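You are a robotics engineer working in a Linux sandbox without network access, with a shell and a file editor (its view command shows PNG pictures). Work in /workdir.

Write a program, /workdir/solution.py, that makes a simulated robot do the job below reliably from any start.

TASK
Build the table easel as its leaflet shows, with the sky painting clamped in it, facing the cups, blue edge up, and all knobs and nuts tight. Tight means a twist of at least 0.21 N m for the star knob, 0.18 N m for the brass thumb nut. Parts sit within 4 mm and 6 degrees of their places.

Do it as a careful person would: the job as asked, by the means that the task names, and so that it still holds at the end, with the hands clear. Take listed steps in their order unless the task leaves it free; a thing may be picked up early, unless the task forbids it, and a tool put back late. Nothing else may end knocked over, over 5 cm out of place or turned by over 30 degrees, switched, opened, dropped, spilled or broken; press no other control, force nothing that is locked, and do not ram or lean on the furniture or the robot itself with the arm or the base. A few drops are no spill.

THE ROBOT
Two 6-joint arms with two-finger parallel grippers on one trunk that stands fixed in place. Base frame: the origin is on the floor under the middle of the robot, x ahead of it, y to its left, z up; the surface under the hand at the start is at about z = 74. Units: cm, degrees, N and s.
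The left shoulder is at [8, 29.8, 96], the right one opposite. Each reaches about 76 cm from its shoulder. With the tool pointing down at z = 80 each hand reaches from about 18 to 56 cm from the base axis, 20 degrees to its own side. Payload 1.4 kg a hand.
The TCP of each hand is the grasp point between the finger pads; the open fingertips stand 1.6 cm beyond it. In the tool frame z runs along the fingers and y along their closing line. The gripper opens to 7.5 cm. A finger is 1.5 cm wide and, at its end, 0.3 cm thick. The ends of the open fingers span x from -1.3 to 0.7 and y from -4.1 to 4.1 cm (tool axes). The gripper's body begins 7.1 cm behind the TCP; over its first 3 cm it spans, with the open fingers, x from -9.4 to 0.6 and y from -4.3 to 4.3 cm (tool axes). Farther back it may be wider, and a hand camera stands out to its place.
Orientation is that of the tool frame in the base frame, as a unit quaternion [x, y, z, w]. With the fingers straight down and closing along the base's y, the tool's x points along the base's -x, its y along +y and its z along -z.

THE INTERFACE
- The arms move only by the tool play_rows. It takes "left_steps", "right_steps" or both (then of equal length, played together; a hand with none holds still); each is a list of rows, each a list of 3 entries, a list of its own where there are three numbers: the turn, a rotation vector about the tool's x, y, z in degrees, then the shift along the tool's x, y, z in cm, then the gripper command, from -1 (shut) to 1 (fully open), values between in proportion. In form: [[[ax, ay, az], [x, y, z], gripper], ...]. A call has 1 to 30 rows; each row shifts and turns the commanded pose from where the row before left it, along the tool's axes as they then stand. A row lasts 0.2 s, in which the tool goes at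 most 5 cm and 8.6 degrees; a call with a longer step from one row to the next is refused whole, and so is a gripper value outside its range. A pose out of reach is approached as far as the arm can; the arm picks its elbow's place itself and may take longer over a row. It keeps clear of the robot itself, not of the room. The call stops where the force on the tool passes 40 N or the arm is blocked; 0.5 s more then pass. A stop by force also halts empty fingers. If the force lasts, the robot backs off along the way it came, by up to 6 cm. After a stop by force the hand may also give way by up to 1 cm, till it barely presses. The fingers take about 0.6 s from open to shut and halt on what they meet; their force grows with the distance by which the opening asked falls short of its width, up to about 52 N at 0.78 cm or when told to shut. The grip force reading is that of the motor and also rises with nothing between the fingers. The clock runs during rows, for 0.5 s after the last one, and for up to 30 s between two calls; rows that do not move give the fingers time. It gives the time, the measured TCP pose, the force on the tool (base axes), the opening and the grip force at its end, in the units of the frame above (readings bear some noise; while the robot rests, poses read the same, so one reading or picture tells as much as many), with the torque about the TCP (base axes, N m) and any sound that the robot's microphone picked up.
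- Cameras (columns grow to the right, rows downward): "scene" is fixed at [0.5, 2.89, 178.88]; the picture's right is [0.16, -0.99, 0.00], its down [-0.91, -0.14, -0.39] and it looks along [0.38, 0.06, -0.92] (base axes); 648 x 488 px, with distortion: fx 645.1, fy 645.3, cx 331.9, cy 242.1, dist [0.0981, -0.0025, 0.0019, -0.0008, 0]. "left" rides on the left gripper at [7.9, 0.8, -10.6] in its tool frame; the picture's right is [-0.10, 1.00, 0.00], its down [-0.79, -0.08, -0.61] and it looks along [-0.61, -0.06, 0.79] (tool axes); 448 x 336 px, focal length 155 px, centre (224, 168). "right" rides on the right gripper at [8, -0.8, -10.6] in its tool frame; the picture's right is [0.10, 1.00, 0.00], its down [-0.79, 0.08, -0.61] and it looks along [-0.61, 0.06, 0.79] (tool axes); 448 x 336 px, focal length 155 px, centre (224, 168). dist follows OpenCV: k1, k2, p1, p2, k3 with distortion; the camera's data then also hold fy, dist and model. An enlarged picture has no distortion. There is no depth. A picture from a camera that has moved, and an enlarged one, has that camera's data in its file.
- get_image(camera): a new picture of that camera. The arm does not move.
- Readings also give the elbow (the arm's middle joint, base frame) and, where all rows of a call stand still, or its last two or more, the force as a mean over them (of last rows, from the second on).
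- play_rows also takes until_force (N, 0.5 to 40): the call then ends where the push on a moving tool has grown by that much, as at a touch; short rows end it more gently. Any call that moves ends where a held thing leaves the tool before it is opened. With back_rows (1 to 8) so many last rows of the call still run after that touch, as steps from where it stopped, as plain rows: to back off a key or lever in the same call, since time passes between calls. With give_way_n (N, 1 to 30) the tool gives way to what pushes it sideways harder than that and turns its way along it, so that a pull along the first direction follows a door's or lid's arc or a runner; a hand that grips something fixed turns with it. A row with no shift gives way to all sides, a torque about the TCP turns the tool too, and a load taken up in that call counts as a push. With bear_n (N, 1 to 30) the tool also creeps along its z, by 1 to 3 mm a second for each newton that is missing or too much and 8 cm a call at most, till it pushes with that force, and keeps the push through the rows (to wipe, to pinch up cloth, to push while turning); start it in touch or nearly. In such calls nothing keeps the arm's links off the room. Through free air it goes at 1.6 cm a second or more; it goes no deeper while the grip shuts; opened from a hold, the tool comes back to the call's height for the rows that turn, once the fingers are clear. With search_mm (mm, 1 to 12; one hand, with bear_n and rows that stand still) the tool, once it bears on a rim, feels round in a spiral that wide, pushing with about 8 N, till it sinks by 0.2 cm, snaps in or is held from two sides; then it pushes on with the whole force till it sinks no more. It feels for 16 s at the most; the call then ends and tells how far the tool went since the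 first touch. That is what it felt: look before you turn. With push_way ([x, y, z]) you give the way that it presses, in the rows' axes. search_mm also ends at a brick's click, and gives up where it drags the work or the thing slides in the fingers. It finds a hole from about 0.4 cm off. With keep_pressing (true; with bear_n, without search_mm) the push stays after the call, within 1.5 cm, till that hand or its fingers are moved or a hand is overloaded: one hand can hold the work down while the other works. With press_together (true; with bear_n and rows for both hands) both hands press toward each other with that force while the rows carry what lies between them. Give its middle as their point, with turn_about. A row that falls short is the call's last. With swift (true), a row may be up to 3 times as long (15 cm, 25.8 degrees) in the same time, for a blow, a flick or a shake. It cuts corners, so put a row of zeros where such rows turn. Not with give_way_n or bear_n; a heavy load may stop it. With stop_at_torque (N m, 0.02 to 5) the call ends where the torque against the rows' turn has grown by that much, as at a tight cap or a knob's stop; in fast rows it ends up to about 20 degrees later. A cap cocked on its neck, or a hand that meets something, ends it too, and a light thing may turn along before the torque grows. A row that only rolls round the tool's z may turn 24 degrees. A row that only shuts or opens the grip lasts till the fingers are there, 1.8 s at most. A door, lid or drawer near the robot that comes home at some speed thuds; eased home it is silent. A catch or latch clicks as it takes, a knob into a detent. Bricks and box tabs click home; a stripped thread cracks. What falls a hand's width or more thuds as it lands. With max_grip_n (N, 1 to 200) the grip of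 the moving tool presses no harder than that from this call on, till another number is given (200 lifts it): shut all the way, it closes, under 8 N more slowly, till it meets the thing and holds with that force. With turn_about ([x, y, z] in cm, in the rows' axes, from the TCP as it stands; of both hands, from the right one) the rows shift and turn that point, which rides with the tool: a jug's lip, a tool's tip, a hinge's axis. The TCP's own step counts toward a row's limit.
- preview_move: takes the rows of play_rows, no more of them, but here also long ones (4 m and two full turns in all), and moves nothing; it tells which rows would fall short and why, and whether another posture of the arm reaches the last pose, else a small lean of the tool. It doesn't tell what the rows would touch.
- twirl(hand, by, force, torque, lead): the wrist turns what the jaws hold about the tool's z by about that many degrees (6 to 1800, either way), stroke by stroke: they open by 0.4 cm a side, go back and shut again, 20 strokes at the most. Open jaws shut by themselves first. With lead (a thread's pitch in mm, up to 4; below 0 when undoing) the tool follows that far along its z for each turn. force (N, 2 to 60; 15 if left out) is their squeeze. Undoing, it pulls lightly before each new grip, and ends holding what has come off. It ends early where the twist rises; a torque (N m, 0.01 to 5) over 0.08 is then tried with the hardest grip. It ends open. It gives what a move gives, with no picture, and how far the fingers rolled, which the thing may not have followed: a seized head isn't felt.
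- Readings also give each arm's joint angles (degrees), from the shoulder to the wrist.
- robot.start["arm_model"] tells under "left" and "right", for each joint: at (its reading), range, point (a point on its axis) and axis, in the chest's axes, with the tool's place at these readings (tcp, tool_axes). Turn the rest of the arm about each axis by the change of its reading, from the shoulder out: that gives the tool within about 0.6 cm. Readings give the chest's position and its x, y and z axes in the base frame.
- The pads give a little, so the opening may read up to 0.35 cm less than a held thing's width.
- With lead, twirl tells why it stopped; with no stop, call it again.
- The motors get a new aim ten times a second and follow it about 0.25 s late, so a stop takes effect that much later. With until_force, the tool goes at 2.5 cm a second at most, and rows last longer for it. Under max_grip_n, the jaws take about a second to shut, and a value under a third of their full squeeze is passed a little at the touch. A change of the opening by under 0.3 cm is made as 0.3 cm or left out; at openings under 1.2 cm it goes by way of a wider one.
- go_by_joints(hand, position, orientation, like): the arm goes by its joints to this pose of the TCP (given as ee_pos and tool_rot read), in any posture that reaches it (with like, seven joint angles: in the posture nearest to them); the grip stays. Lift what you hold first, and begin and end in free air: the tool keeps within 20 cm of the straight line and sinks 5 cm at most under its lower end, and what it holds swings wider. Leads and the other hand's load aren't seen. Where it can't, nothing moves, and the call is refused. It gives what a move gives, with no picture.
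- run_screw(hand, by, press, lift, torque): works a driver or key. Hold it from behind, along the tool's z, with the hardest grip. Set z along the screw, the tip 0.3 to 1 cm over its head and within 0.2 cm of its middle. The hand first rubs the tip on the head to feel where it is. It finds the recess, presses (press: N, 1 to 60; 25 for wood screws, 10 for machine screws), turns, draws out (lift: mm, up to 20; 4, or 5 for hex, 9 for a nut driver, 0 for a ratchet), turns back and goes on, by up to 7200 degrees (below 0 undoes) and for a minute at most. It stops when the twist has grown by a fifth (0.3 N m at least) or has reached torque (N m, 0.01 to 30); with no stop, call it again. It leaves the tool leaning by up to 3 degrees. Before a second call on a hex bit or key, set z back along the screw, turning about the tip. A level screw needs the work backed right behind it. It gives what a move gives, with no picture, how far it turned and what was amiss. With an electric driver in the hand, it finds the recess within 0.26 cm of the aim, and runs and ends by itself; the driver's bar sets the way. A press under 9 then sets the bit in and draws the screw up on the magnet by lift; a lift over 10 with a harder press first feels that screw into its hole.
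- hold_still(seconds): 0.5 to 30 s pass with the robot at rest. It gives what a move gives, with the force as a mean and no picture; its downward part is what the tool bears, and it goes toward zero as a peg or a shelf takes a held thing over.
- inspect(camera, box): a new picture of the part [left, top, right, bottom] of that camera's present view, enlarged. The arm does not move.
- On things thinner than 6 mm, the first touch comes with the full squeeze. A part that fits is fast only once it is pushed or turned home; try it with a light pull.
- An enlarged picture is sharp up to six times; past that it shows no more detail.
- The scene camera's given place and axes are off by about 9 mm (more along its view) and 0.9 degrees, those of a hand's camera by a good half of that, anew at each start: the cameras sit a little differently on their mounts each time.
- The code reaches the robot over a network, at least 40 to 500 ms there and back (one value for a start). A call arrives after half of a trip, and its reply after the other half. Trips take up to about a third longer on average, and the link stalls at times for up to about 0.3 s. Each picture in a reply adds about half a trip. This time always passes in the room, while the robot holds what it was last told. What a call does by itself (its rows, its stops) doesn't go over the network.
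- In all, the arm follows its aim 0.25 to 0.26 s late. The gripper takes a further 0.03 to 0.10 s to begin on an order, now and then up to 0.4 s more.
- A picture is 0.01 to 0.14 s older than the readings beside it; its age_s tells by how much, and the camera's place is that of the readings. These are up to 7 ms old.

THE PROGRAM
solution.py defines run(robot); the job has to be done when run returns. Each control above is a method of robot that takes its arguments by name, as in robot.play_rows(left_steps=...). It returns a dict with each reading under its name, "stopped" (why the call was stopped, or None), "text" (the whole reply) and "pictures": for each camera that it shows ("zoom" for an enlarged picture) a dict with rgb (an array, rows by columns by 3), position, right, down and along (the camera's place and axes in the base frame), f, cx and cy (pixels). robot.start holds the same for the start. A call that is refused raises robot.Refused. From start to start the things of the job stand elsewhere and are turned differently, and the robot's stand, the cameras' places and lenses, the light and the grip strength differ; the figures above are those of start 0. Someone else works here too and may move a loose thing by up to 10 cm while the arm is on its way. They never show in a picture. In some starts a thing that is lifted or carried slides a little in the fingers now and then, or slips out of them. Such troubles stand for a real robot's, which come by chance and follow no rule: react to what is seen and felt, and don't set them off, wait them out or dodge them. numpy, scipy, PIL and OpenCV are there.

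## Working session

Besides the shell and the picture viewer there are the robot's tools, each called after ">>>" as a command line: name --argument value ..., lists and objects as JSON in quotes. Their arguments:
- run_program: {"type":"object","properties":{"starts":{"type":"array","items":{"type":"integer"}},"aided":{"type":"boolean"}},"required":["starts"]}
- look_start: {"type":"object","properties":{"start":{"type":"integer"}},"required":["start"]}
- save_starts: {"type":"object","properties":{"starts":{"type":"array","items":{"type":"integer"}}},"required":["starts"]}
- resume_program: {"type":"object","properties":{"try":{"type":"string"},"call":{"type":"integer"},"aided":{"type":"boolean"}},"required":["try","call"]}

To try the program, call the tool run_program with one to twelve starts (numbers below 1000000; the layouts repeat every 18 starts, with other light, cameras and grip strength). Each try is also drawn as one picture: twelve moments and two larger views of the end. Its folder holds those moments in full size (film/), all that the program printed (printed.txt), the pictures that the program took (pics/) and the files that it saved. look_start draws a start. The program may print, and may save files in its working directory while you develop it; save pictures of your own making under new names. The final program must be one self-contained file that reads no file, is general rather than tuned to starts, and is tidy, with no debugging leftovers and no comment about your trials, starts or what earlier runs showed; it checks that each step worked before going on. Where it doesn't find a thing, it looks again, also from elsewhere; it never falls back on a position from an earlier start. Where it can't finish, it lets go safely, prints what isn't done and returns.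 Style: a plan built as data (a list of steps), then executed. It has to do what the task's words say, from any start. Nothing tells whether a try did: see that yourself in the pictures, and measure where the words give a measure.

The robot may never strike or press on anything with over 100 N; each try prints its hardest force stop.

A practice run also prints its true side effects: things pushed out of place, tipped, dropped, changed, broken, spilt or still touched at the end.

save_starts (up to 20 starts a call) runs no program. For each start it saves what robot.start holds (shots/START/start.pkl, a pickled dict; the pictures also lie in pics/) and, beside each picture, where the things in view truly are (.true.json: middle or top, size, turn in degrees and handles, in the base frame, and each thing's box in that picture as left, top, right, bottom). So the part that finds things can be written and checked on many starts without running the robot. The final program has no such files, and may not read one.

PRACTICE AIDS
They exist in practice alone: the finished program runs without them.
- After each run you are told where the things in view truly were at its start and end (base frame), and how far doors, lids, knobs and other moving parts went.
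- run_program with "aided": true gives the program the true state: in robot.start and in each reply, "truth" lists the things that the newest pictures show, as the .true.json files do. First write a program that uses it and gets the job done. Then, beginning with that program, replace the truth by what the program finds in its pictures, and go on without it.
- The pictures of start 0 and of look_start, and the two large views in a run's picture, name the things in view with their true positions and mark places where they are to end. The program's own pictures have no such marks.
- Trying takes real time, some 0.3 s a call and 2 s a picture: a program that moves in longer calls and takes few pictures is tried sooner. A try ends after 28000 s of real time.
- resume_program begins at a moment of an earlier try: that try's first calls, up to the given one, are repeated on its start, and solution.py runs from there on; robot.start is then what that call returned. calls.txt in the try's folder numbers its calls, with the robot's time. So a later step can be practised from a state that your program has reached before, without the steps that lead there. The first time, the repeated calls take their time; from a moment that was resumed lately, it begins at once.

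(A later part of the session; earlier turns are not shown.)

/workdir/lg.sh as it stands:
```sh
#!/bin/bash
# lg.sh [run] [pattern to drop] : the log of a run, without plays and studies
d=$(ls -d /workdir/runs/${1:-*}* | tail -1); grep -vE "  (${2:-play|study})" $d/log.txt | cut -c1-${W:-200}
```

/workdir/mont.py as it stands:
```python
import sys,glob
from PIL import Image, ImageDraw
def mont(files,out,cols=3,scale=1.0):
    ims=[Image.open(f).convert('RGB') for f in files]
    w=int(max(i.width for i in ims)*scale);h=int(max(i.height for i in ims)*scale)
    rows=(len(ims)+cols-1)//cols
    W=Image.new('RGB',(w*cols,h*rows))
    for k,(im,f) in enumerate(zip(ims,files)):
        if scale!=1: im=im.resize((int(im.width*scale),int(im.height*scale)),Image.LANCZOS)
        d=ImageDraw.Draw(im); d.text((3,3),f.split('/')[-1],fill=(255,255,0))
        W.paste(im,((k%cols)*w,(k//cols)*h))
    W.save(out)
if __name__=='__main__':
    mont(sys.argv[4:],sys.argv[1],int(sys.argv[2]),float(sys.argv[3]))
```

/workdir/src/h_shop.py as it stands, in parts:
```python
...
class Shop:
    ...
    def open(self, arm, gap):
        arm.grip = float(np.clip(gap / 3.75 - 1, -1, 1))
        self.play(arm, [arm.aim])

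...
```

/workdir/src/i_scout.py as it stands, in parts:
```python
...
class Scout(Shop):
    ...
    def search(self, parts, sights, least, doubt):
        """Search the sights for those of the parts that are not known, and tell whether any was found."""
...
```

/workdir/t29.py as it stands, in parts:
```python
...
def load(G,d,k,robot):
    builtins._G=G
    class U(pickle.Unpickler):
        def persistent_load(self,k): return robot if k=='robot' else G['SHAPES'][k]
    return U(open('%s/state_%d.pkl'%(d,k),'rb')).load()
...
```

```bash
cd /workdir; W=230 ./lg.sh 034_start62 play | awk '/STEP 8/{p=1} p' | cut -c1-220 | grep -v "align" | head -48; python - <<'E'
import pickle,numpy as np
f=open('/workdir/runs/034_start56/replies.pkl','rb'); n=-1
while n<979:
    a,k,r=pickle.load(f); n+=1
    if n>=978: print(n,a,k,r['text'][:600] if n==979 else '')
E
```

```text
 873 #404 STEP 8 mount right upright cpu 121 real 989
 873 #404 choose upright 4.8 left 2
 881 #407   study 146 base 0.88/365 beam 0.96/277 ledge 0.88/287 upright 0.97/193 upright 0.98/198 knob 0.61/51 knob 0.71/90 nut 1.00/9 peg 0.94/48
 887 #410   study 147 base 0.77/297 beam 0.93/324 ledge 0.98/310 upright 0.94/197 upright 0.97/211 knob 0.62/32 knob 0.72/114 peg 0.94/62
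 900 #416   study 148 base 0.78/346 beam 0.95/290 ledge 0.92/292 upright 1.00/203 upright 0.98/162 knob 0.74/53 knob 0.72/94 nut 0.92/12 peg 0.88/50
 900 #416 lifted [-0.02 -0.09  0.02] [-0.4 -0.   0.5]
 908 #421   study 149 base 0.90/145 beam 0.98/338 ledge 0.80/56 upright 0.81/42 upright 0.96/627 painting 0.90/10 knob 0.74/176 knob 0.78/9 nut 0.91/76 nut 0.72/29 peg 0.83/35 peg 0.61/76
 908 #421 seen 5.45 [-0.04 -0.36  5.45] [ 0.1 -0.1 -0.1] [40.06 16.17 74.  ] [  0.   0. -50.]
 912 #425   study 150 base 0.91/131 beam 0.99/418 ledge 1.00/56 upright 0.80/54 upright 0.95/629 knob 0.74/179 knob 0.53/15 nut 0.92/77 nut 0.75/28 peg 0.83/35 peg 0.65/57
 912 #425 seen 4.81 [-0.25 -0.1   4.81] [-0.1  0.5  0. ] [40.07 16.19 74.  ] [  0.   0. -50.]
 921 #431   study 151 base 0.93/117 beam 0.96/537 ledge 0.91/56 upright 0.78/32 upright 0.93/622 knob 0.71/173 knob 0.72/25 nut 0.94/93 nut 0.75/28 peg 0.65/34 peg 0.79/28
 921 #431 seen 4.12 [-0.19  0.05  4.12] [0.1 0.2 0.2] [40.07 16.19 74.  ] [  0.   0. -50.]
 925 #435   study 152 base 0.94/114 beam 0.97/543 ledge 0.96/56 upright 0.79/24 upright 0.96/619 knob 0.64/170 knob 0.67/24 nut 0.89/91 nut 0.78/27 peg 0.88/34 peg 0.76/21
 925 #435 seen 3.95 [-0.05  0.01  3.95] [-0.1  0.  -0. ] [40.06 16.18 74.  ] [  0.   0. -50.]
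 932 #436 entry [0. 0.] 2.8 3.569406770185836 [0.43 0.54 3.57] [ 1.8 -0.9  0.6]
 932 #439   study 153 base 0.97/117 beam 0.98/588 ledge 0.93/60 upright 0.94/622 knob 0.69/169 knob 0.53/15 nut 0.83/89 nut 0.76/29 peg 0.63/30 peg 0.85/60
 932 #439 seen 3.64 [0.5  0.39 3.64] [ 1.7 -1.   0.6] [40.07 16.22 74.  ] [  0.   0. -50.]
 938 #444   study 154 base 0.94/118 beam 0.98/533 ledge 0.88/58 upright 0.68/28 upright 0.95/626 knob 0.71/168 knob 0.71/21 nut 0.85/89 nut 0.61/28 peg 0.71/34 peg 0.90/31
 938 #444 seen 3.97 [0.05 0.16 3.97] [ 0.1 -0.   0. ] [40.07 16.21 74.  ] [  0.   0. -50.]
 947 #450   study 155 base 0.93/115 beam 0.97/539 ledge 0.96/55 upright 0.64/28 upright 0.94/620 knob 0.70/171 knob 0.54/24 nut 0.82/90 nut 0.57/28 peg 0.71/34 peg 0.78/27
 947 #450 seen 3.98 [ 0.   -0.06  3.98] [-0.1 -0.  -0.2] [40.08 16.21 74.  ] [  0.   0. -50.]
 954 #451 entry [0. 0.] 2.8 3.5348971715922914 [0.36 0.41 3.53] [ 1.3 -1.1  0.8]
 954 #454   study 156 base 0.97/111 beam 0.98/596 ledge 0.77/57 upright 0.94/616 knob 0.69/165 knob 0.67/21 nut 0.87/93 nut 0.73/30 peg 0.73/30 peg 0.73/37
 954 #454 seen 3.64 [0.36 0.4  3.64] [ 1.3 -1.2  0.9] [40.07 16.22 74.  ] [  0.   0. -50.]
 965 #461   study 157 base 0.94/112 beam 0.97/546 ledge 0.85/55 upright 0.73/22 upright 0.93/621 knob 0.70/168 knob 0.69/26 nut 0.88/91 nut 0.57/28 peg 0.85/34 peg 0.76/21
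 965 #461 seen 3.88 [-0.1   0.02  3.88] [-0.2  0.3 -0.2] [40.08 16.2  74.  ] [  0.   0. -50.]
 974 #467   study 158 base 0.94/115 beam 0.98/535 ledge 0.98/53 upright 0.83/24 upright 0.93/614 knob 0.66/167 knob 0.72/29 nut 0.85/95 nut 0.57/28 peg 0.82/34
 974 #467 seen 4.05 [-0.12 -0.13  4.05] [-0.1 -0.  -0.2] [40.09 16.2  74.  ] [  0.   0. -50.]
 984 #469 entry [-0.   -0.11] 2.8 2.925431469912013 [-0.07  0.22  2.93] [ 0.5 -0.3  0.4]
 984 #472   study 159 base 1.00/97 beam 0.97/617 ledge 0.41/61 upright 0.97/491 knob 0.70/169 knob 0.47/36 nut 0.89/102 peg 0.61/23 peg 0.72/18
 984 #472 seen 2.91 [-0.04  0.18  2.91] [ 0.2 -0.4  0.5] [40.07 16.21 74.  ] [  0.    0.  -50.1]
 991 #473 down 1.8 [ 0.03 -0.12  2.01] [ 0.1 -0.3 -0.1]
 991 #476   study 160 base 1.00/98 beam 0.96/635 ledge 0.76/25 upright 0.95/476 knob 0.70/190 knob 0.51/47 nut 0.88/101 peg 0.68/19
 991 #476 seen 2.03 [-0.08  0.11  2.03] [ 0.  -0.3  0.6] [40.02 16.07 74.  ] [  0.    0.  -50.8]
 995 #480   study 161 base 0.81/144 beam 0.93/587 clamp 0.96/97 upright 0.95/415 painting 0.89/88 knob 0.63/128 knob 0.41/71 nut 0.79/133 peg 0.64/11 peg 0.81/58
 995 #480 seated right upright [-0.04  0.    0.  ] [ 0.1 -0.4  0.2] (np.float64(0.9542168674698795), 415) [([41.0, 16.1, 77.5], -51.0, 0), ([46.9, 14.7, 89.1], -51.0, 0), ([40.6, 38.2, 74.9], -90.0, 90)]
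 995 #480 STEP 9 mount left upright cpu 128 real 1135
 995 #480 choose upright 6.8 left 2
1007 #484   study 162 base 0.96/263 beam 0.84/222 ledge 0.83/309 upright 0.99/203 upright 0.65/69 knob 0.73/15 knob 0.52/69
1013 #487   study 163 base 0.91/256 beam 0.80/224 ledge 0.86/306 upright 1.00/213 upright 0.74/39 knob 0.75/12 knob 0.60/84
1026 #493   study 164 base 0.96/303 beam 0.82/220 ledge 0.82/326 upright 0.98/159 upright 0.69/68 knob 0.80/15 knob 0.59/70
1026 #493 lifted [-0.03  0.01  0.11] [0.1 0.1 0.5]
1033 #497   study 165 base 0.91/286 beam 0.97/574 ledge 0.99/76 upright 0.96/581 upright 0.95/454 knob 0.65/147 knob 0.78/242 nut 0.79/94 peg 0.74/19 peg 0.81/195
1033 #497 seen 5.29 [-0.13 -0.48  5.29] [-0.2  0.2 -0.4] [39.97 16.13 74.  ] [  0.    0.  -50.8]
1037 #501   study 166 base 0.90/294 beam 0.97/647 ledge 0.97/86 upright 0.96/586 upright 0.96/450 knob 0.69/142 knob 0.77/262 nut 0.78/92 peg 0.63/35 peg 0.84/181
1037 #501 seen 4.69 [-0.25 -0.1   4.69] [-0.3  0.5 -0.1] [39.98 16.13 74.  ] [  0.    0.  -50.8]
1046 #507   study 167 base 0.90/290 beam 0.98/703 ledge 0.69/87 upright 0.96/570 upright 0.94/427 knob 0.68/146 knob 0.78/267 nut 0.83/92 peg 0.76/29 peg 0.82/162
1046 #507 seen 4.02 [-0.03  0.02  4.02] [-0.1 -0.1 -0. ] [39.97 16.13 74.  ] [  0.    0.  -50.8]
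978 play_rows {'left_steps': [[[0.0, 0.0, 0.0], [0.0, 0.0, 0.0], 0.8133333333333332]]} 
979 play_rows {'left_steps': [[[0.0339, -0.0756, 0.017], [0.1394, 0.0134, -0.2246], 0.8133333333333332], [[0.0678, -0.1512, 0.034], [0.2783, 0.0264, -0.4495], 0.8133333333333332], [[0.1017, -0.2268, 0.051], [0.4156, 0.0385, -0.6754], 0.8133333333333332], [[0.1017, -0.2268, 0.051], [0.413, 0.037, -0.6771], 0.8133333333333332], [[0.0678, -0.1512, 0.034], [0.2736, 0.0236, -0.4525], 0.8133333333333332], [[0.0339, -0.0756, 0.017], [0.1362, 0.0114, -0.2266], 0.8133333333333332]]} time: 1859.7
left_ee_pos: [32.94, 31.67, 84.25]
left_tool_rot: [0.355, 0.824, -0.203, 0.392]
left_wrist_force: [-1.7, -2.6, -0.4]
left_torque: [0.03, 0.0, 0.02]
left_finger_gap: 6.78
left_grasp_force: 0.1
left_joint angles: [-25.9, 1.0, 0.0, 146.5, 15.7, 39.6, -64.6]
left_elbow: [8.19, 31.09, 122.4]
right_ee_pos: [5.66, -60.08, 108.28]
right_tool_rot: [0.695, 0.691, -0.145, 0.135]
right_wrist_force: [0.4, 0.1, 0.2]
right_torque: [0.0, 0.0, 0.01]
right_finger_gap: 2.74
right_grasp_force: 0.0
right_joint angles: [-90.2, -1.1, 0.0, 82.1, 76.1, 90.8, 0.0]
right_elbow: [6.02, -31.52, 122.42]
left j
```

```bash
cd /workdir; cat > ent.py <<'E'
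import sys,re,glob
for run in sys.argv[2:]:
  for d in sorted(glob.glob('/workdir/runs/%s*'%run)):
    L=[l.rstrip() for l in open(d+'/log.txt') if '  study' not in l and '  play' not in l and ' align ' not in l]
    on=False
    for i,l in enumerate(L):
        if 'STEP' in l:
            on=re.search(sys.argv[1],l)
            if on: print(d[-11:],l[:60])
        if not on: continue
        g=lambda s:re.sub(r'\s+',' ',' '.join(re.findall(r'\[[^\]]*\]',s)[:2]))
        if 'choose' in l or 'TROUBLE' in l or 'snug' in l: print('   ',l[:110])
        if ' entry ' in l:
            b=[x for x in L[:i] if ' seen ' in x][-1]; m=re.findall(r'\[[^\]]*\]',l)
            print('    ',l.split()[1],'trial',m[0],'pre',g(b),'| read',re.sub(r'\s+',' ',m[1]),'| post',g(L[i+1]))
        if ' seated ' in l: print('     last',g([x for x in L[:i] if ' seen ' in x][-1]),'seated',g(l), l.split()[0])
E
python ent.py upright 034
```

```text
034_start56  863 #409 STEP 8 mount right upright cpu 114 real 1089
     863 #409 choose upright 2.3 left 1
     #440 trial [0. 0.] pre [-0.01 -0.05 3.93] [ 0.1 0.2 -0.2] | read [0.34 0.61 3.36] | post [0.4 0.64 3.46] [ 1.5 -1.1 1.2]
     #455 trial [0. 0.] pre [ 0.02 -0.01 3.98] [0.1 0. 0. ] | read [0.29 0.35 3.38] | post [0.4 0.35 3.44] [ 1. -1.4 0.8]
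     #471 trial [-0.   -0.11] pre [-0.02 -0.09 4.05] [-0.1 0. 0.1] | read [0.26 0.46 3.41] | post [0.37 0.43 3.47] [ 1.7 -0.9 0.8]
     #480 trial [0.   0.11] pre [-0.12 0.09 3.93] [ 0.1 0.3 -0.1] | read [0.52 0.16 3.38] | post [0.59 0.21 3.45] [ 0.9 -1.1 0.9]
     #497 trial [ 0.1  -0.06] pre [-0.06 -0.09 3.95] [-0.3 0. -0.1] | read [0.36 0.4 3.42] | post [0.45 0.38 3.47] [ 1.6 -1.1 0.9]
     #517 trial [-0.1   0.05] pre [-0.18 0.25 4. ] [ 0.2 -0. 0. ] | read [-0.01 0.25 3.27] | post [0.06 0.19 3.29] [0.8 0.3 0.3]
     #534 trial [-0.1  -0.06] pre [-0.06 -0.05 4.01] [0.1 0. 0. ] | read [0.07 0.24 2.87] | post [0.04 0.41 2.86] [ 0.7 -0.2 1.1]
     last [-0.05 0.37 2. ] [0.4 0.1 0.5] seated [-0.02 0.01 0.02] [ 0.3 -0. -0.5] 1092
034_start56 1092 #545 STEP 9 mount left upright cpu 132 real 1381
    1092 #545 choose upright 6.2 left 2
     #568 trial [0. 0.] pre [-0.06 -0.07 3.89] [-0.3 0.3 0. ] | read [0.51 0.55 3.61] | post [0.58 0.44 3.71] [ 1.5 -2.3 1.6]
     #586 trial [0. 0.] pre [-0.04 -0.07 3.85] [-0.1 -0.1 0.1] | read [0.56 0.59 3.61] | post [0.61 0.61 3.67] [ 1.8 -2.5 1.4]
     #601 trial [-0.   -0.11] pre [0.05 0.01 3.93] [-0. -0.2 -0.1] | read [0.41 0.5 3.62] | post [0.46 0.45 3.69] [ 1.4 -2.1 1.8]
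     #617 trial [0.   0.11] pre [0.07 0.05 3.93] [ 0.1 0. -0.1] | read [0.59 0.62 3.62] | post [0.62 0.67 3.69] [ 1.9 -2.4 1.4]
     #626 trial [ 0.1  -0.06] pre [-0.03 -0.05 3.88] [-0.1 0.3 0.1] | read [0.63 0.5 3.65] | post [0.61 0.56 3.7 ] [ 1.5 -2.7 1.4]
     #640 trial [-0.1   0.05] pre [-0.06 0.01 3.9 ] [0.1 0. 0. ] | read [0.18 0.44 3.37] | post [0.07 0.57 3.36] [ 1.4 -1.5 1.7]
     #660 trial [-0.1  -0.06] pre [-0.14 0.02 4. ] [ 0. -0. 0.] | read [0.17 0.36 3.32] | post [0.04 0.53 3.31] [ 1.1 -1.1 1.4]
     #679 trial [0.1  0.05] pre [ 0.2 -0.02 3.98] [ 0. -0.7 0.1] | read [0.44 0.5 3.63] | post [0.42 0.46 3.7 ] [ 1.7 -2.1 1.7]
     #697 trial [ 0.1  -0.17] pre [-0.14 0.13 3.9 ] [ 0.1 0.1 -0.1] | read [0.5 0.55 3.64] | post [0.6 0.43 3.73] [ 1.8 -2.1 1.7]
     #706 trial [-0.1   0.17] pre [0.01 0.05 3.87] [ 0.2 0.1 -0. ] | read [0.41 0.36 3.62] | post [0.49 0.31 3.7 ] [ 1.2 -2.2 1.4]
     #716 trial [ 0.2 -0. ] pre [-0.1 0.01 3.91] [ 0. 0.2 -0.2] | read [0.44 0.64 3.66] | post [0.53 0.52 3.72] [ 1.4 -2.3 1.4]
     #734 trial [-0.2  0. ] pre [-0.13 -0.04 3.87] [-0.2 0.1 -0.1] | read [0.22 0.31 3.14] | post [0.13 0.37 3.15] [ 0.8 -1.3 1.3]
     last [-0.04 0.34 2.18] [ 0.8 -0.7 0.8] seated [-0.03 0.01 0.79] [ 0.6 -0.2 -0.3] 1417
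    1435 #754 snug 0.19 [([37.2, 21.6, 77.5], -51.0, 0), ([43.3, 20.2, 89.1], -50.0, 0), ([36.9, 27.8, 89.1], -50.
034_start62  873 #404 STEP 8 mount right upright cpu 121 real 989
     873 #404 choose upright 4.8 left 2
     #436 trial [0. 0.] pre [-0.05 0.01 3.95] [-0.1 0. -0. ] | read [0.43 0.54 3.57] | post [0.5 0.39 3.64] [ 1.7 -1. 0.6]
     #451 trial [0. 0.] pre [ 0. -0.06 3.98] [-0.1 -0. -0.2] | read [0.36 0.41 3.53] | post [0.36 0.4 3.64] [ 1.3 -1.2 0.9]
     #469 trial [-0.   -0.11] pre [-0.12 -0.13 4.05] [-0.1 -0. -0.2] | read [-0.07 0.22 2.93] | post [-0.04 0.18 2.91] [ 0.2 -0.4 0.5]
     last [-0.08 0.11 2.03] [ 0. -0.3 0.6] seated [-0.04 0. 0. ] [ 0.1 -0.4 0.2] 995
034_start62  995 #480 STEP 9 mount left upright cpu 128 real 1135
     995 #480 choose upright 6.8 left 2
     #508 trial [0. 0.] pre [-0.03 0.02 4.02] [-0.1 -0.1 -0. ] | read [0.34 0.68 3.57] | post [0.25 0.67 3.64] [ 1.9 -1.5 1.7]
     #522 trial [0. 0.] pre [-0.01 -0.07 3.88] [ 0.1 -0.1 -0. ] | read [-0.03 0.03 2.97] | post [-0.08 0.22 2.97] [-0.1 0.4 0.2]
     last [-0.07 0.25 2.06] [0.4 0.1 0.1] seated [-0.05 0.02 1.65] [-0.1 -0. -0.5] 1084
    1106 #543 snug 1.57 [([40.9, 16.0, 77.5], -50.0, 0), ([46.8, 14.6, 89.1], -50.0, 0), ([40.5, 22.3, 89.1], -50.
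    1131 #556 snug 1.6 [([40.9, 16.0, 77.5], -50.0, 0), ([46.8, 14.6, 89.1], -50.0, 0), ([40.5, 22.3, 89.1], -50.0
    1155 #569 snug 1.73 [([40.9, 16.0, 77.5], -50.0, 0), ([46.8, 14.6, 89.1], -50.0, 0), ([40.5, 22.3, 89.1], -50.
    1174 #580 snug 1.76 [([40.9, 16.0, 77.5], -50.0, 0), ([46.8, 14.6, 89.1], -50.0, 0), ([40.5, 22.3, 89.1], -50.
    1191 #590 snug 1.73 [([40.9, 16.0, 77.5], -50.0, 0), ([46.8, 14.6, 89.1], -50.0, 0), ([40.5, 22.3, 89.1], -50.
    1206 #599 snug 1.66 [([40.9, 16.0, 77.5], -50.0, 0), ([46.8, 14.6, 89.1], -50.0, 0), ([40.5, 22.3, 89.1], -50.
    1206 #599 TROUBLE mount the upright does not sit in its place
    1222 #609 snug 1.64 [([40.9, 16.0, 77.5], -50.0, 0), ([46.8, 14.6, 89.1], -50.0, 0), ([40.5, 22.3, 89.1], -50.
    1246 #622 snug 1.69 [([40.9, 16.0, 77.5], -50.0, 0), ([46.8, 14.6, 89.1], -50.0, 0), ([40.5, 22.3, 89.1], -50.
    1260 #631 snug 1.33 [([40.9, 16.0, 77.5], -50.0, 0), ([46.8, 14.6, 89.1], -50.0, 0), ([40.5, 22.3, 89.1], -50.
    1271 #639 snug 1.23 [([40.9, 16.0, 77.5], -50.0, 0), ([46.8, 14.6, 89.1], -50.0, 0), ([40.5, 22.3, 89.1], -50.
    1287 #649 snug 1.14 [([40.9, 16.0, 77.5], -50.0, 0), ([46.8, 14.6, 89.1], -50.0, 0), ([40.5, 22.3, 89.1], -50.
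    1303 #659 snug 1.21 [([40.9, 16.0, 77.5], -50.0, 0), ([46.8, 14.6, 89.1], -50.0, 0), ([40.5, 22.3, 89.1], -50.
    1303 #659 TROUBLE mount the upright does not sit in its place
    1317 #668 snug 1.46 [([40.9, 16.0, 77.5], -50.0, 0), ([46.8, 14.6, 89.1], -50.0, 0), ([40.5, 22.3, 89.1], -50.
    1334 #678 snug 1.26 [([40.9, 16.0, 77.5], -50.0, 0), ([46.8, 14.6, 89.1], -50.0, 0), ([40.5, 22.3, 89.1], -50.
    1344 #686 snug 1.2 [([40.9, 16.0, 77.5], -50.0, 0), ([46.8, 14.6, 89.1], -50.0, 0), ([40.5, 22.3, 89.1], -50.0
    1355 #694 snug 1.2 [([40.9, 16.0, 77.5], -50.0, 0), ([46.8, 14.6, 89.1], -50.0, 0), ([40.5, 22.3, 89.1], -50.0
    1377 #706 snug 1.35 [([40.9, 16.0, 77.5], -50.0, 0), ([46.8, 14.6, 89.1], -50.0, 0), ([40.5, 22.3, 89.1], -50.
    1393 #716 snug 1.2 [([40.9, 16.0, 77.5], -50.0, 0), ([46.8, 14.6, 89.1], -50.0, 0), ([40.5, 22.3, 89.1], -50.0
    1393 #716 TROUBLE mount the upright does not sit in its place
    1406 #725 snug 1.17 [([40.9, 16.0, 77.5], -50.0, 0), ([46.8, 14.6, 89.1], -50.0, 0), ([40.5, 22.3, 89.1], -50.
    1417 #733 snug 1.18 [([40.9, 16.0, 77.5], -50.0, 0), ([46.8, 14.6, 89.1], -50.0, 0), ([40.5, 22.3, 89.1], -50.
    1439 #745 snug 1.22 [([40.9, 16.0, 77.5], -50.0, 0), ([46.8, 14.6, 89.1], -50.0, 0), ([40.5, 22.3, 89.1], -50.
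    1458 #756 snug 1.19 [([40.9, 16.0, 77.5], -50.0, 0), ([46.8, 14.6, 89.1], -50.0, 0), ([40.5, 22.3, 89.1], -50.
    1477 #767 snug 1.15 [([40.9, 16.0, 77.5], -50.0, 0), ([46.8, 14.6, 89.1], -50.0, 0), ([40.5, 22.3, 89.1], -50.
    1488 #775 snug 1.16 [([40.9, 16.0, 77.5], -50.0, 0), ([46.8, 14.6, 89.1], -50.0, 0), ([40.5, 22.3, 89.1], -50.
    1488 #775 TROUBLE mount the upright does not sit in its place
    1499 #783 snug 1.08 [([40.9, 16.0, 77.5], -50.0, 0), ([46.8, 14.6, 89.1], -50.0, 0), ([40.5, 22.3, 89.1], -50.
    1520 #795 snug 1.05 [([40.9, 16.0, 77.5], -50.0, 0), ([46.8, 14.6, 89.1], -50.0, 0), ([40.5, 22.3, 89.1], -50.
    1531 #803 snug 1.13 [([40.9, 16.0, 77.5], -50.0, 0), ([46.8, 14.6, 89.1], -50.0, 0), ([40.5, 22.3, 89.1], -50.
    1552 #815 snug 1.19 [([40.9, 16.0, 77.5], -50.0, 0), ([46.8, 14.6, 89.1], -50.0, 0), ([40.5, 22.3, 89.1], -50.
    1569 #825 snug 1.22 [([40.9, 16.0, 77.5], -50.0, 0), ([46.8, 14.6, 89.1], -50.0, 0), ([40.5, 22.3, 89.1], -50.
    1588 #836 snug 1.53 [([40.9, 16.0, 77.5], -50.0, 0), ([46.8, 14.6, 89.1], -50.0, 0), ([40.5, 22.3, 89.1], -50.
    1588 #836 TROUBLE mount the upright does not sit in its place
034_start63  823 #347 STEP 8 mount right upright cpu 114 real 935
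     823 #347 choose upright 1.6 left 1
     #369 trial [0. 0.] pre [-0.1 -0.07 3.91] [-0. 0.2 0.3] | read [-0.06 0.2 2.97] | post [-0.05 0.19 3.03] [0.5 0.2 0. ]
     last [-0.01 0.37 2.05] [ 0.6 -0.1 -0.1] seated [-0.06 0.02 0.41] [ 0.2 0. -0.2] 893
     928 #393 snug 0.15 [([40.2, 8.1, 77.5], -130.0, 0), ([40.6, 33.0, 74.9], -90.0, 90), ([39.9, 1.9, 89.1], -130
034_start63  928 #393 STEP 9 mount left upright cpu 118 real 1050
     928 #393 choose upright 0.8 left 1
     #418 trial [0. 0.] pre [-0.08 0.04 3.99] [0. 0.1 0.1] | read [-0.1 0.8 3.66] | post [0. 0.89 3.74] [ 2.1 0.2 -0.4]
     #428 trial [0. 0.] pre [ 0.01 -0.06 3.87] [-0.1 -0. 0.1] | read [-0.02 0.78 3.62] | post [0.04 0.85 3.73] [ 2.1 0.2 -0.4]
     #438 trial [-0.   -0.11] pre [ 0.09 -0.04 4. ] [-0. -0.1 -0.1] | read [-0.06 0.43 3.15] | post [-0.06 0.48 3.2 ] [ 1.1 0.3 -0.1]
     last [-0.04 0.42 2.26] [ 1.2 0.1 -0.9] seated [-0.05 0.01 0.29] [0.1 0. 0.1] 1035
    1055 #458 snug 0.1 [([40.2, 8.1, 77.5], -130.0, 0), ([46.3, 9.6, 89.1], -130.0, 0), ([39.9, 1.9, 89.1], -130.0
```

```bash
cd /workdir; grep -n "study\|entry\|seen" runs/034_start63/log.txt | awk -F'#' '{split($2,a," "); if (a[1]>=405 && a[1]<=446) print}' | cut -c1-120
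```

```text
575: 959 #405   study 154 base 0.90/195 beam 0.92/145 ledge 0.87/365 upright 0.99/147 painting 0.35/17 knob 0.67/52 peg 
578: 967 #409   study 155 base 0.94/123 beam 0.97/551 clamp 0.95/437 upright 0.89/455 upright 0.91/509 painting 0.78/305
579: 967 #409 seen 5.3 [ 0.37 -0.3   5.3 ] [-0.4 -0.7  0.4] [40.02  8.02 74.  ] [  -0.   -0. -130.]
581: 972 #413   study 156 base 0.93/120 beam 0.96/608 clamp 0.95/405 upright 0.90/452 upright 0.90/497 painting 0.78/273
582: 972 #413 seen 4.73 [ 0.03 -0.3   4.73] [-0.7 -0.4 -0. ] [40.    8.01 74.  ] [  -0.   -0. -130.]
585: 977 #417   study 157 base 0.96/125 beam 0.96/601 clamp 0.95/366 upright 0.90/460 upright 0.91/487 painting 0.75/277
586: 977 #417 seen 3.99 [-0.08  0.04  3.99] [0.  0.1 0.1] [39.99  8.01 74.  ] [  -0.   -0. -130.]
589: 985 #418 entry [0. 0.] 2.8 3.655571774110667 [-0.1   0.8   3.66] [ 2.   0.3 -0.2]
590: 985 #421   study 158 base 0.94/133 beam 0.98/611 clamp 0.96/359 upright 0.91/462 upright 0.91/487 painting 0.74/281
591: 985 #421 seen 3.74 [0.   0.89 3.74] [ 2.1  0.2 -0.4] [39.99  8.02 74.  ] [  -0.    -0.  -129.9]
595: 995 #427   study 159 base 0.97/125 beam 0.97/594 clamp 0.96/364 upright 0.90/462 upright 0.90/490 painting 0.73/275
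596: 995 #427 seen 3.87 [ 0.01 -0.06  3.87] [-0.1 -0.   0.1] [40.    8.02 74.  ] [  -0.    -0.  -129.9]
599:1003 #428 entry [0. 0.] 2.8 3.6169198240216196 [-0.02  0.78  3.62] [ 2.   0.2 -0.3]
600:1003 #431   study 160 base 0.96/135 beam 0.98/616 clamp 0.97/363 upright 0.91/461 upright 0.89/488 painting 0.75/281
601:1003 #431 seen 3.73 [0.04 0.85 3.73] [ 2.1  0.2 -0.4] [40.    8.02 74.  ] [  -0.    -0.  -129.9]
605:1013 #437   study 161 base 0.95/123 beam 0.96/596 clamp 0.97/370 upright 0.89/460 upright 0.90/488 painting 0.77/277
606:1013 #437 seen 4.0 [ 0.09 -0.04  4.  ] [-0.  -0.1 -0.1] [40.    8.02 74.  ] [  -0.    -0.  -129.9]
609:1021 #438 entry [-0.   -0.11] 2.8 3.1509281928750834 [-0.06  0.43  3.15] [ 1.1  0.3 -0.2]
610:1021 #441   study 162 base 0.98/129 beam 0.98/612 clamp 0.96/333 upright 0.85/410 upright 0.88/478 painting 0.76/258
611:1021 #441 seen 3.2 [-0.06  0.48  3.2 ] [ 1.1  0.3 -0.1] [39.99  8.02 74.  ] [  -0.    -0.  -129.9]
614:1029 #445   study 163 base 0.98/125 beam 0.94/636 clamp 0.93/321 upright 0.82/412 upright 0.89/468 painting 0.80/237
615:1029 #445 seen 2.26 [-0.04  0.42  2.26] [ 1.2  0.1 -0.9] [39.99  8.02 74.  ] [  -0.    -0.  -129.9]
```

```bash
cd /workdir; python mont.py tmp/a.png 1 1.15 runs/034_start63/v157.jpg runs/034_start63/v158.jpg runs/034_start63/v162.jpg
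```

```text
(no output)
```

View /workdir/tmp/a.png

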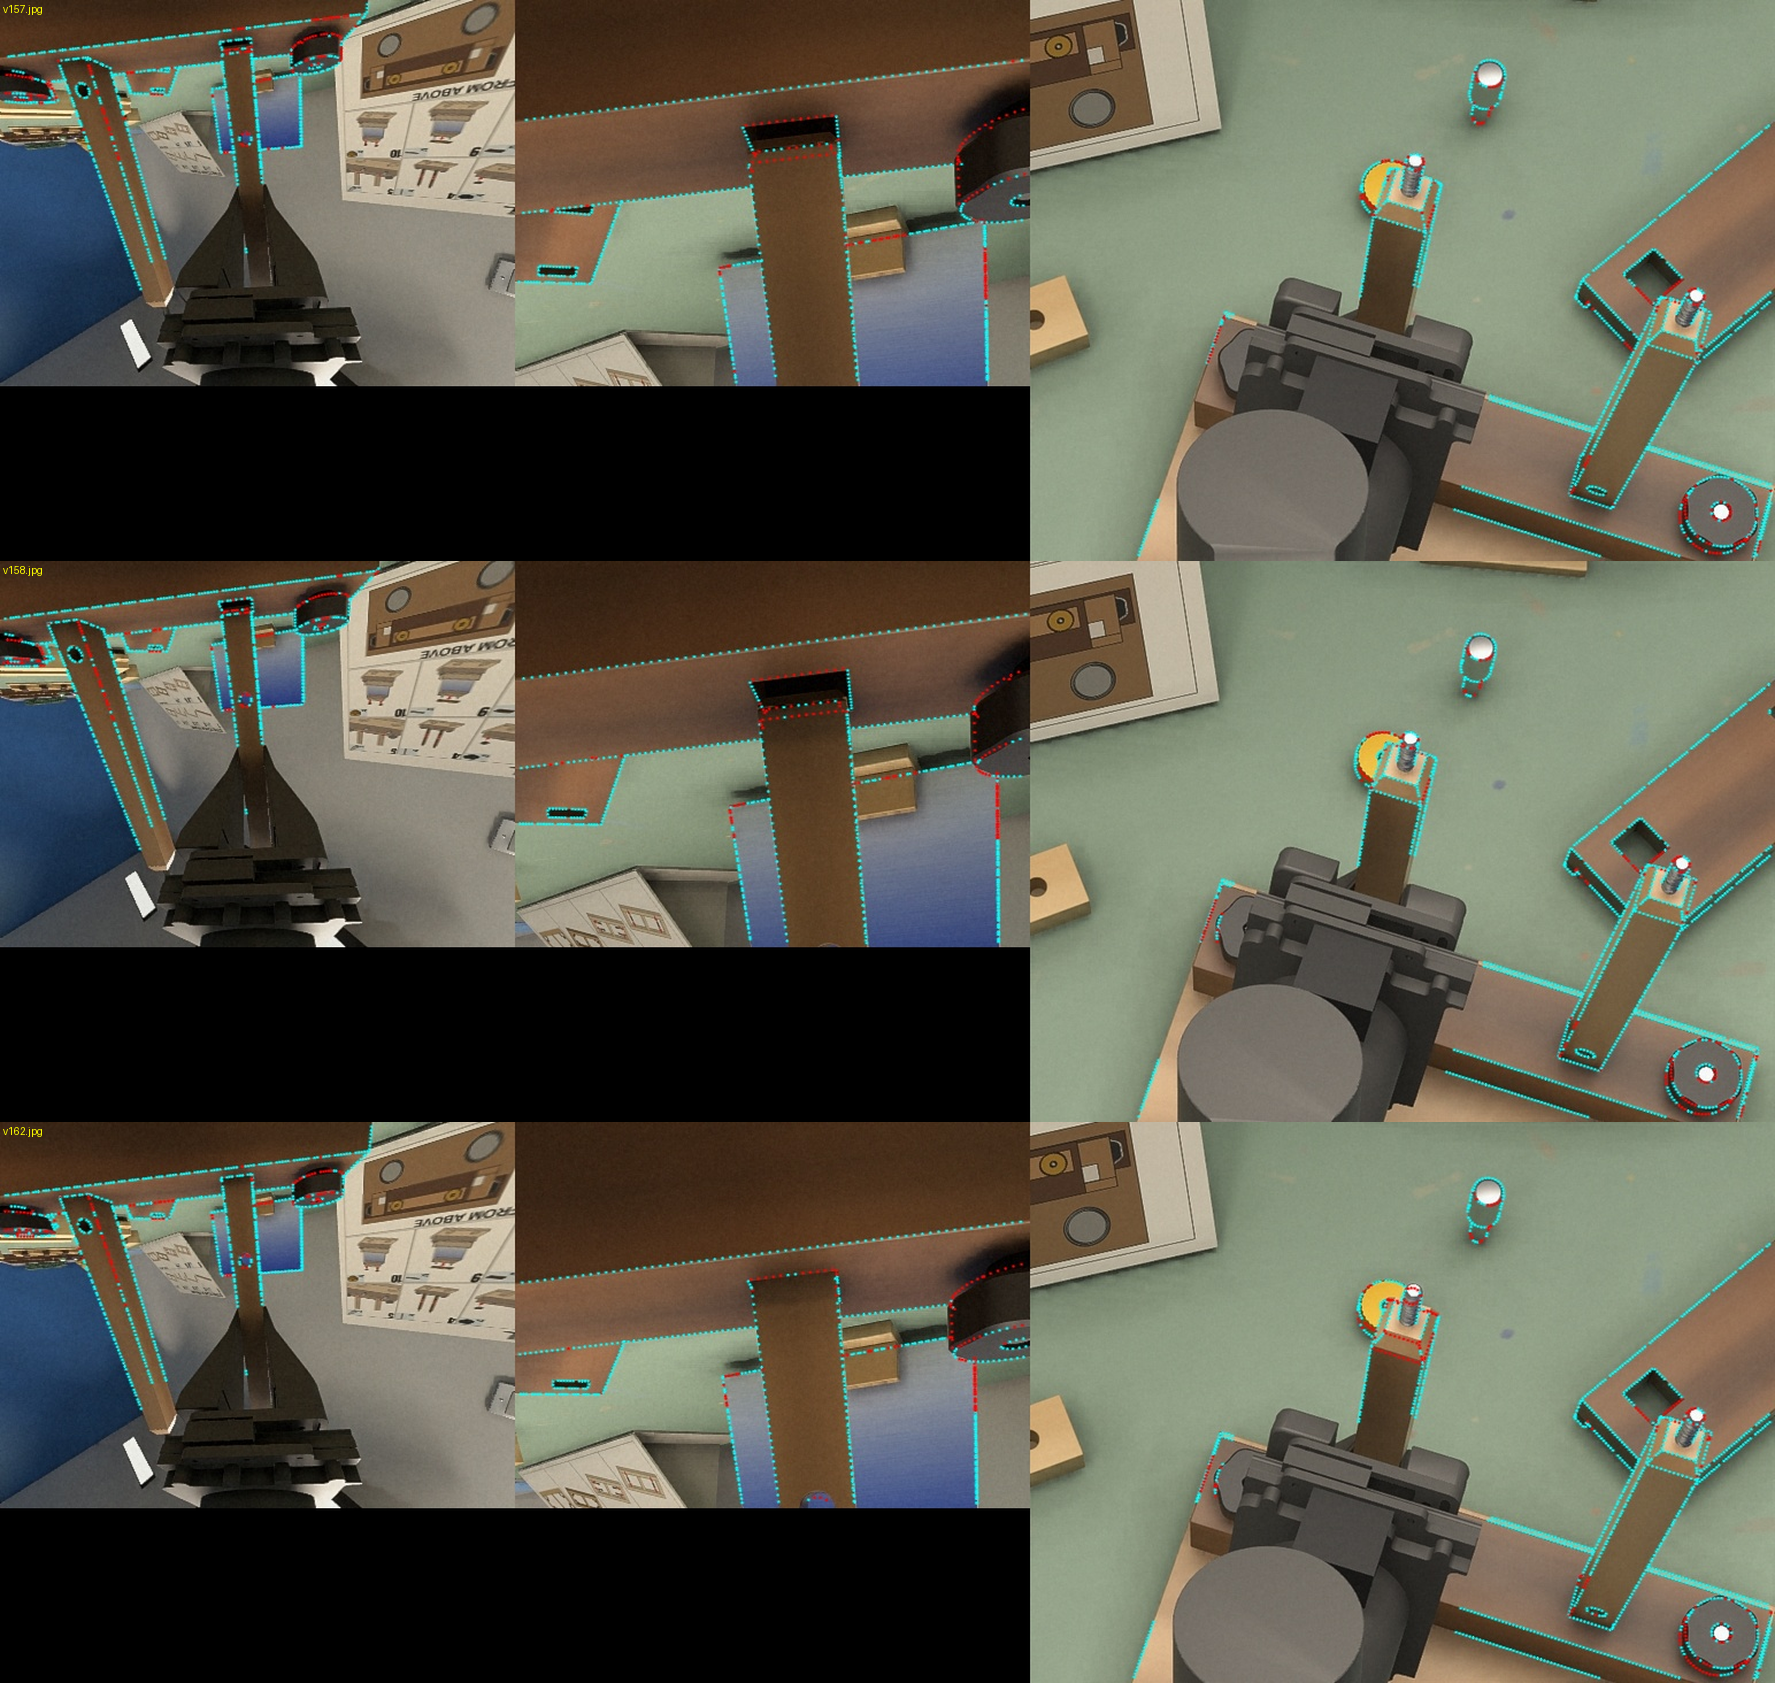

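```bash
cd /workdir; python ent.py "knob|beam|peg|ledge|painting|clamp|rail|nut|cup" 034_start63 034_start62 034_start56 | grep -v "choose\|tighten" | cut -c1-170
```

```text
034_start63   80 #30 STEP 1 mount foot beam cpu 58 real 168
     #47 trial [0. 0.] pre [-0.04 -0.02 5.38] [-0.2 -0.4 0.3] | read [ 0.05 -0.06 4.11] | post [-0.04 -0.06 4.12] [-0.1 -0.2 0.1]
     last [-0.05 0.09 0.03] [ 0. 0.3 -0. ] seated [-0.07 0.08 0.04] [-0.4 0.1 -0. ] 164
034_start63  164 #58 STEP 2 mount left knob cpu 61 real 243
     #94 trial [0. 0.] pre [ 0.07 -0.01 1.64] [ 0.2 0.3 -0.3] | read [0.05 0.13 0.71] | post [-0.02 0.01 0.81] [ 0.2 -0.3 0.3]
     last [-0.02 0.01 0.81] [ 0.2 -0.3 0.3] seated [ 0.02 -0.01 0.78] [-0. -0.1 0. ] 237
034_start63  460 #197 STEP 4 mount right knob cpu 71 real 570
     #231 trial [0. 0.] pre [ 0.23 -0.02 1.97] [-0.1 -0.3 -0. ] | read [0.15 0.03 0.67] | post [ 0.23 -0.01 0.74] [-0.1 -0.6 0.3]
     last [ 0.23 -0.01 0.74] [-0.1 -0.6 0.3] seated [-0.02 -0.01 0.79] [0.5 0.7 0. ] 541
034_start63 1055 #458 STEP 10 mount right peg cpu 126 real 1198
     #488 trial [0. 0.] pre [0.01 0.01 2.94] [ 0.1 -0.4 -0.2] | read [-0.06 0.11 1.78] | post [0.01 0.02 1.79] [ 0.5 0. -0.1]
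     last [-0.06 0.01 0.03] [-0.1 0.5 -0.5] seated [-0.06 -0.03 0.02] [ 0.1 0. -0. ] 1143
034_start63 1143 #504 STEP 11 mount left peg cpu 133 real 1304
     #536 trial [0. 0.] pre [-0.03 -0.03 2.89] [ 0.1 -0. 0.1] | read [ 0.01 -0. 1.93] | post [-0.01 -0.01 2. ] [-0.2 -0.2 -0. ]
     last [-0.03 -0.02 -0.01] [-0. -0. 0.] seated [0.01 0.01 0.01] [-0.7 0.1 0. ] 1240
034_start63 1240 #552 STEP 12 mount ledge cpu 139 real 1419
    1260 #557 TROUBLE mount the ledge is not where it was
     #606 trial [0. 0.] pre [-0.05 0.1 20.69] [-0.1 -0. -0.4] | read [-0.07 0.06 16.65] | post [-0.01 -0.01 16.6 ] [-0.1 0.1 -0.2]
     last [-0.06 0.11 -0.34] [-0.7 -1. -0.6] seated [-0.04 0.01 -0.02] [ 1.5 0.3 -0.1] 1425
034_start63 1425 #636 STEP 13 mount painting cpu 152 real 1672
     #665 trial [0. 0.] pre [-0.01 -0.12 2.01] [-0.1 -0.1 0. ] | read [0.13 0.03 0.76] | post [ 0.1 -0.01 0.76] [ 0.1 -0.2 -0.2]
     last [-0.03 0.02 -0.17] [0.1 0.3 0. ] seated [-0. 0.01 -0.29] [ 2.5 -0.3 0. ] 1504
034_start63 1504 #674 STEP 14 mount top clamp cpu 156 real 1782
     #698 trial [0. 0.] pre [-0.09 0.03 6.28] [ 0.1 0.1 -0. ] | read [-0.11 0.09 2. ] | post [-0.13 0.07 1.94] [0.1 0.3 0.3]
     last [-0.15 -0.02 0.42] [-0.3 0.9 -0.4] seated [-0.07 -0. 0.34] [-2. 0.1 -0.8] 1575
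    1609 #720 snug 0.0 [([40.5, 8.3, 77.5], -129.0, 0), ([42.8, 6.6, 97.5], -129.0, 0)]
034_start63 1609 #720 STEP 15 mount head rail cpu 162 real 1892
     #745 trial [0. 0.] pre [-0.01 0.03 2.7 ] [-0. 0.1 -0.1] | read [-0.07 0.02 1.62] | post [-0.06 -0.03 1.58] [ 0.1 0.1 -0.2]
     last [ 0.03 -0.07 0.07] [ 0.1 -0.4 -0. ] seated [ 0.04 -0.06 0.03] [-0.5 -0. 0. ] 1683
034_start63 1683 #754 STEP 16 mount left nut cpu 168 real 1969
     #788 trial [0. 0.] pre [-0.02 -0.06 1.35] [-0.1 0. 0. ] | read [-0.03 0.02 0.67] | post [-0.17 0.02 0.74] [-0.1 -0.3 0.5]
     last [-0.17 0.02 0.74] [-0.1 -0.3 0.5] seated [ 0.01 -0.02 0.65] [-0.3 -1. 0. ] 1764
034_start63 1989 #907 STEP 18 mount right nut cpu 179 real 2380
     #936 trial [0. 0.] pre [0.01 0.01 1.54] [-0.1 0.1 0.1] | read [0.42 0. 1.25] | post [ 0.29 -0.01 1.3 ] [-0.1 -1.5 -0.2]
     #951 trial [0. 0.] pre [-0.03 0.07 1.48] [0.1 0.4 0.2] | read [-0.12 0.01 0.66] | post [-0.04 -0. 0.7 ] [-0.1 0. 0.1]
     last [-0.04 -0. 0.7 ] [-0.1 0. 0.1] seated [ 0.06 -0. 0.63] [-0.3 0. -0. ] 2078
034_start63 2326 #1076 STEP 20 mount left cup cpu 194 real 2858
     #1108 trial [0. 0.] pre [-0.04 -0.03 1.55] [0.2 0.1 0.2] | read [-0.24 -0.05 0.35] | post [-0.28 -0.01 0.4 ] [-0.1 0.5 -0. ]
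     last [0.41 0.03 0.19] [ 0.6 -2.1 -0.2] seated [ 0.03 -0.02 0.15] [ 0. -0.8 0. ] 2408
034_start63 2408 #1120 STEP 21 mount right cup cpu 201 real 2948
     #1150 trial [0. 0.] pre [ 0.03 -0.08 1.54] [-0.1 -0.2 -0. ] | read [-0.1 -0.03 0.38] | post [-0.07 -0.02 0.37] [-0.1 0.3 0.1]
     last [0.24 0.01 0.24] [ 0.1 -0.5 0.1] seated [0.07 0.04 0.28] [ 0.1 -0.2 0. ] 2486
    2514 #1174 snug 0.27 [([40.5, 8.3, 77.5], -129.0, 0), ([33.1, 5.3, 76.7], 24.0, 0)]
    2531 #1186 snug 0.25 [([40.5, 8.3, 77.5], -129.0, 0), ([33.1, 5.3, 76.7], 24.0, 0)]
034_start62   74 #30 STEP 1 mount foot beam cpu 63 real 167
     #58 trial [0. 0.] pre [0.13 0.11 5.39] [ 0.2 -0. 0. ] | read [ 0.09 -0. 4.23] | post [0.06 0.07 4.26] [-0.1 -0. 0.2]
     last [-0.1 -0.01 0.07] [ 0. 0.2 -0.2] seated [-0.1 -0.02 0.06] [-0.1 0.3 -0.3] 177
034_start62  177 #70 STEP 2 mount left knob cpu 67 real 266
     #109 trial [0. 0.] pre [ 0.09 -0.05 1.8 ] [ 0.1 -0.2 -0.1] | read [ 0.12 -0.04 0.5 ] | post [ 0.22 -0.04 0.53] [-0. -0.5 -0. ]
     last [ 0.22 -0.04 0.53] [-0. -0.5 -0. ] seated [0.03 0.02 0.65] [ 0. 0.2 -0. ] 249
034_start62  448 #211 STEP 4 mount right knob cpu 78 real 562
     #239 trial [0. 0.] pre [-0.02 0.04 1.66] [0.3 0.3 0. ] | read [ 0.19 -0.05 0.78] | post [ 0.26 -0.01 0.82] [-0.2 -1. 0.2]
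     last [ 0.26 -0.01 0.82] [-0.2 -1. 0.2] seated [0.05 0.01 0.76] [-0.6 1.2 -0. ] 502
034_start56   71 #30 STEP 1 mount foot beam cpu 59 real 164
     #49 trial [0. 0.] pre [-0.04 0.06 5.41] [ 0. -0.2 0.3] | read [-0.05 -0.07 4.17] | post [-0.08 -0.06 4.17] [ 0.4 -0.1 0. ]
     last [-0.04 -0.02 0.07] [0.4 0.4 0. ] seated [-0.04 -0.05 0.1 ] [-0.2 0.3 -0. ] 152
034_start56  152 #60 STEP 2 mount left knob cpu 62 real 237
     #92 trial [0. 0.] pre [-0.13 0.1 1.61] [ 0.2 -0.2 -0. ] | read [-0.02 -0.22 1.2 ] | post [ 0.04 -0.26 1.39] [-0.9 0.8 -0.1]
     #110 trial [0. 0.] pre [0.04 0.11 1.94] [-0.2 0.3 0.2] | read [ 0.07 -0.09 0.73] | post [ 0.04 -0.05 0.75] [-0.4 -0.4 0.9]
     last [ 0.04 -0.05 0.75] [-0.4 -0.4 0.9] seated [ 0.02 -0.04 0.77] [-0.1 -0.1 0. ] 240
034_start56  450 #216 STEP 4 mount right knob cpu 73 real 592
     #248 trial [0. 0.] pre [-0.13 -0.01 1.64] [-0.1 0.1 -0. ] | read [ 0.17 -0.08 0.67] | post [ 0.15 -0.01 0.79] [-0.1 -0.5 0. ]
     last [ 0.15 -0.01 0.79] [-0.1 -0.5 0. ] seated [-0. 0.02 0.79] [-0.3 0.8 0. ] 510
034_start56 1435 #754 STEP 10 mount right peg cpu 153 real 1894
     #799 trial [0. 0.] pre [0.24 0.16 2.82] [ 0.1 -0.6 -0.1] | read [-0.59 0.12 2.44] | post [-0.68 0.37 2.56] [0.8 1.6 0.6]
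     #817 trial [0. 0.] pre [0.03 0.22 2.99] [0.1 0.1 0.1] | read [-0.48 -0.01 2.36] | post [-0.5 0.07 2.56] [-0.1 1.1 0.3]
     #837 trial [-0.   -0.11] pre [-0.39 -0.05 3.11] [-0.1 0.2 0.3] | read [-0.37 0.07 2.26] | post [-0.34 0.24 2.57] [-0.3 1. 0.3]
     #853 trial [0.   0.11] pre [-0.06 -0.14 2.88] [-0.2 0.1 0.2] | read [0.01 0.2 1.83] | post [0. 0.05 1.83] [0.2 0.4 0.1]
     last [ 0.05 0.04 -0.04] [0.2 0.2 0.5] seated [-0.02 -0.01 -0.08] [0. 0. 0.] 1642
034_start56 1642 #869 STEP 11 mount left peg cpu 173 real 2142
     #907 trial [0. 0.] pre [-0.01 0.09 2.89] [ 0.1 0.1 -0.3] | read [-0. 0.08 1.91] | post [-0.05 0.1 1.97] [0.2 0. 0.2]
     last [0.01 0.09 0.03] [ 0.1 -0.4 -0.1] seated [ 0.05 0.04 -0.03] [-1.1 0.3 0. ] 1744
034_start56 1744 #923 STEP 12 mount ledge cpu 179 real 2251
     #957 trial [0. 0.] pre [ 0.05 -0.18 20.58] [ 0. 0. -0.] | read [ 0.16 -0.04 16.59] | post [ 0.03 0.05 16.57] [-0.2 -0.1 0.2]
     last [0.01 0.05 0.12] [-0.4 0.9 0.5] seated [-0.03 0.06 -0.04] [ 1.7 -0.5 0.1] 1860
034_start56 1860 #981 STEP 13 mount painting cpu 187 real 2418
    1868 #983 TROUBLE mount the left arm was held up on its way
    1870 #986 TROUBLE mount the painting is not where it was
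    1878 #988 TROUBLE mount the left arm was held up on its way
    1886 #992 TROUBLE mount the painting has been shifted
    1889 #995 TROUBLE mount the painting has been shifted
```

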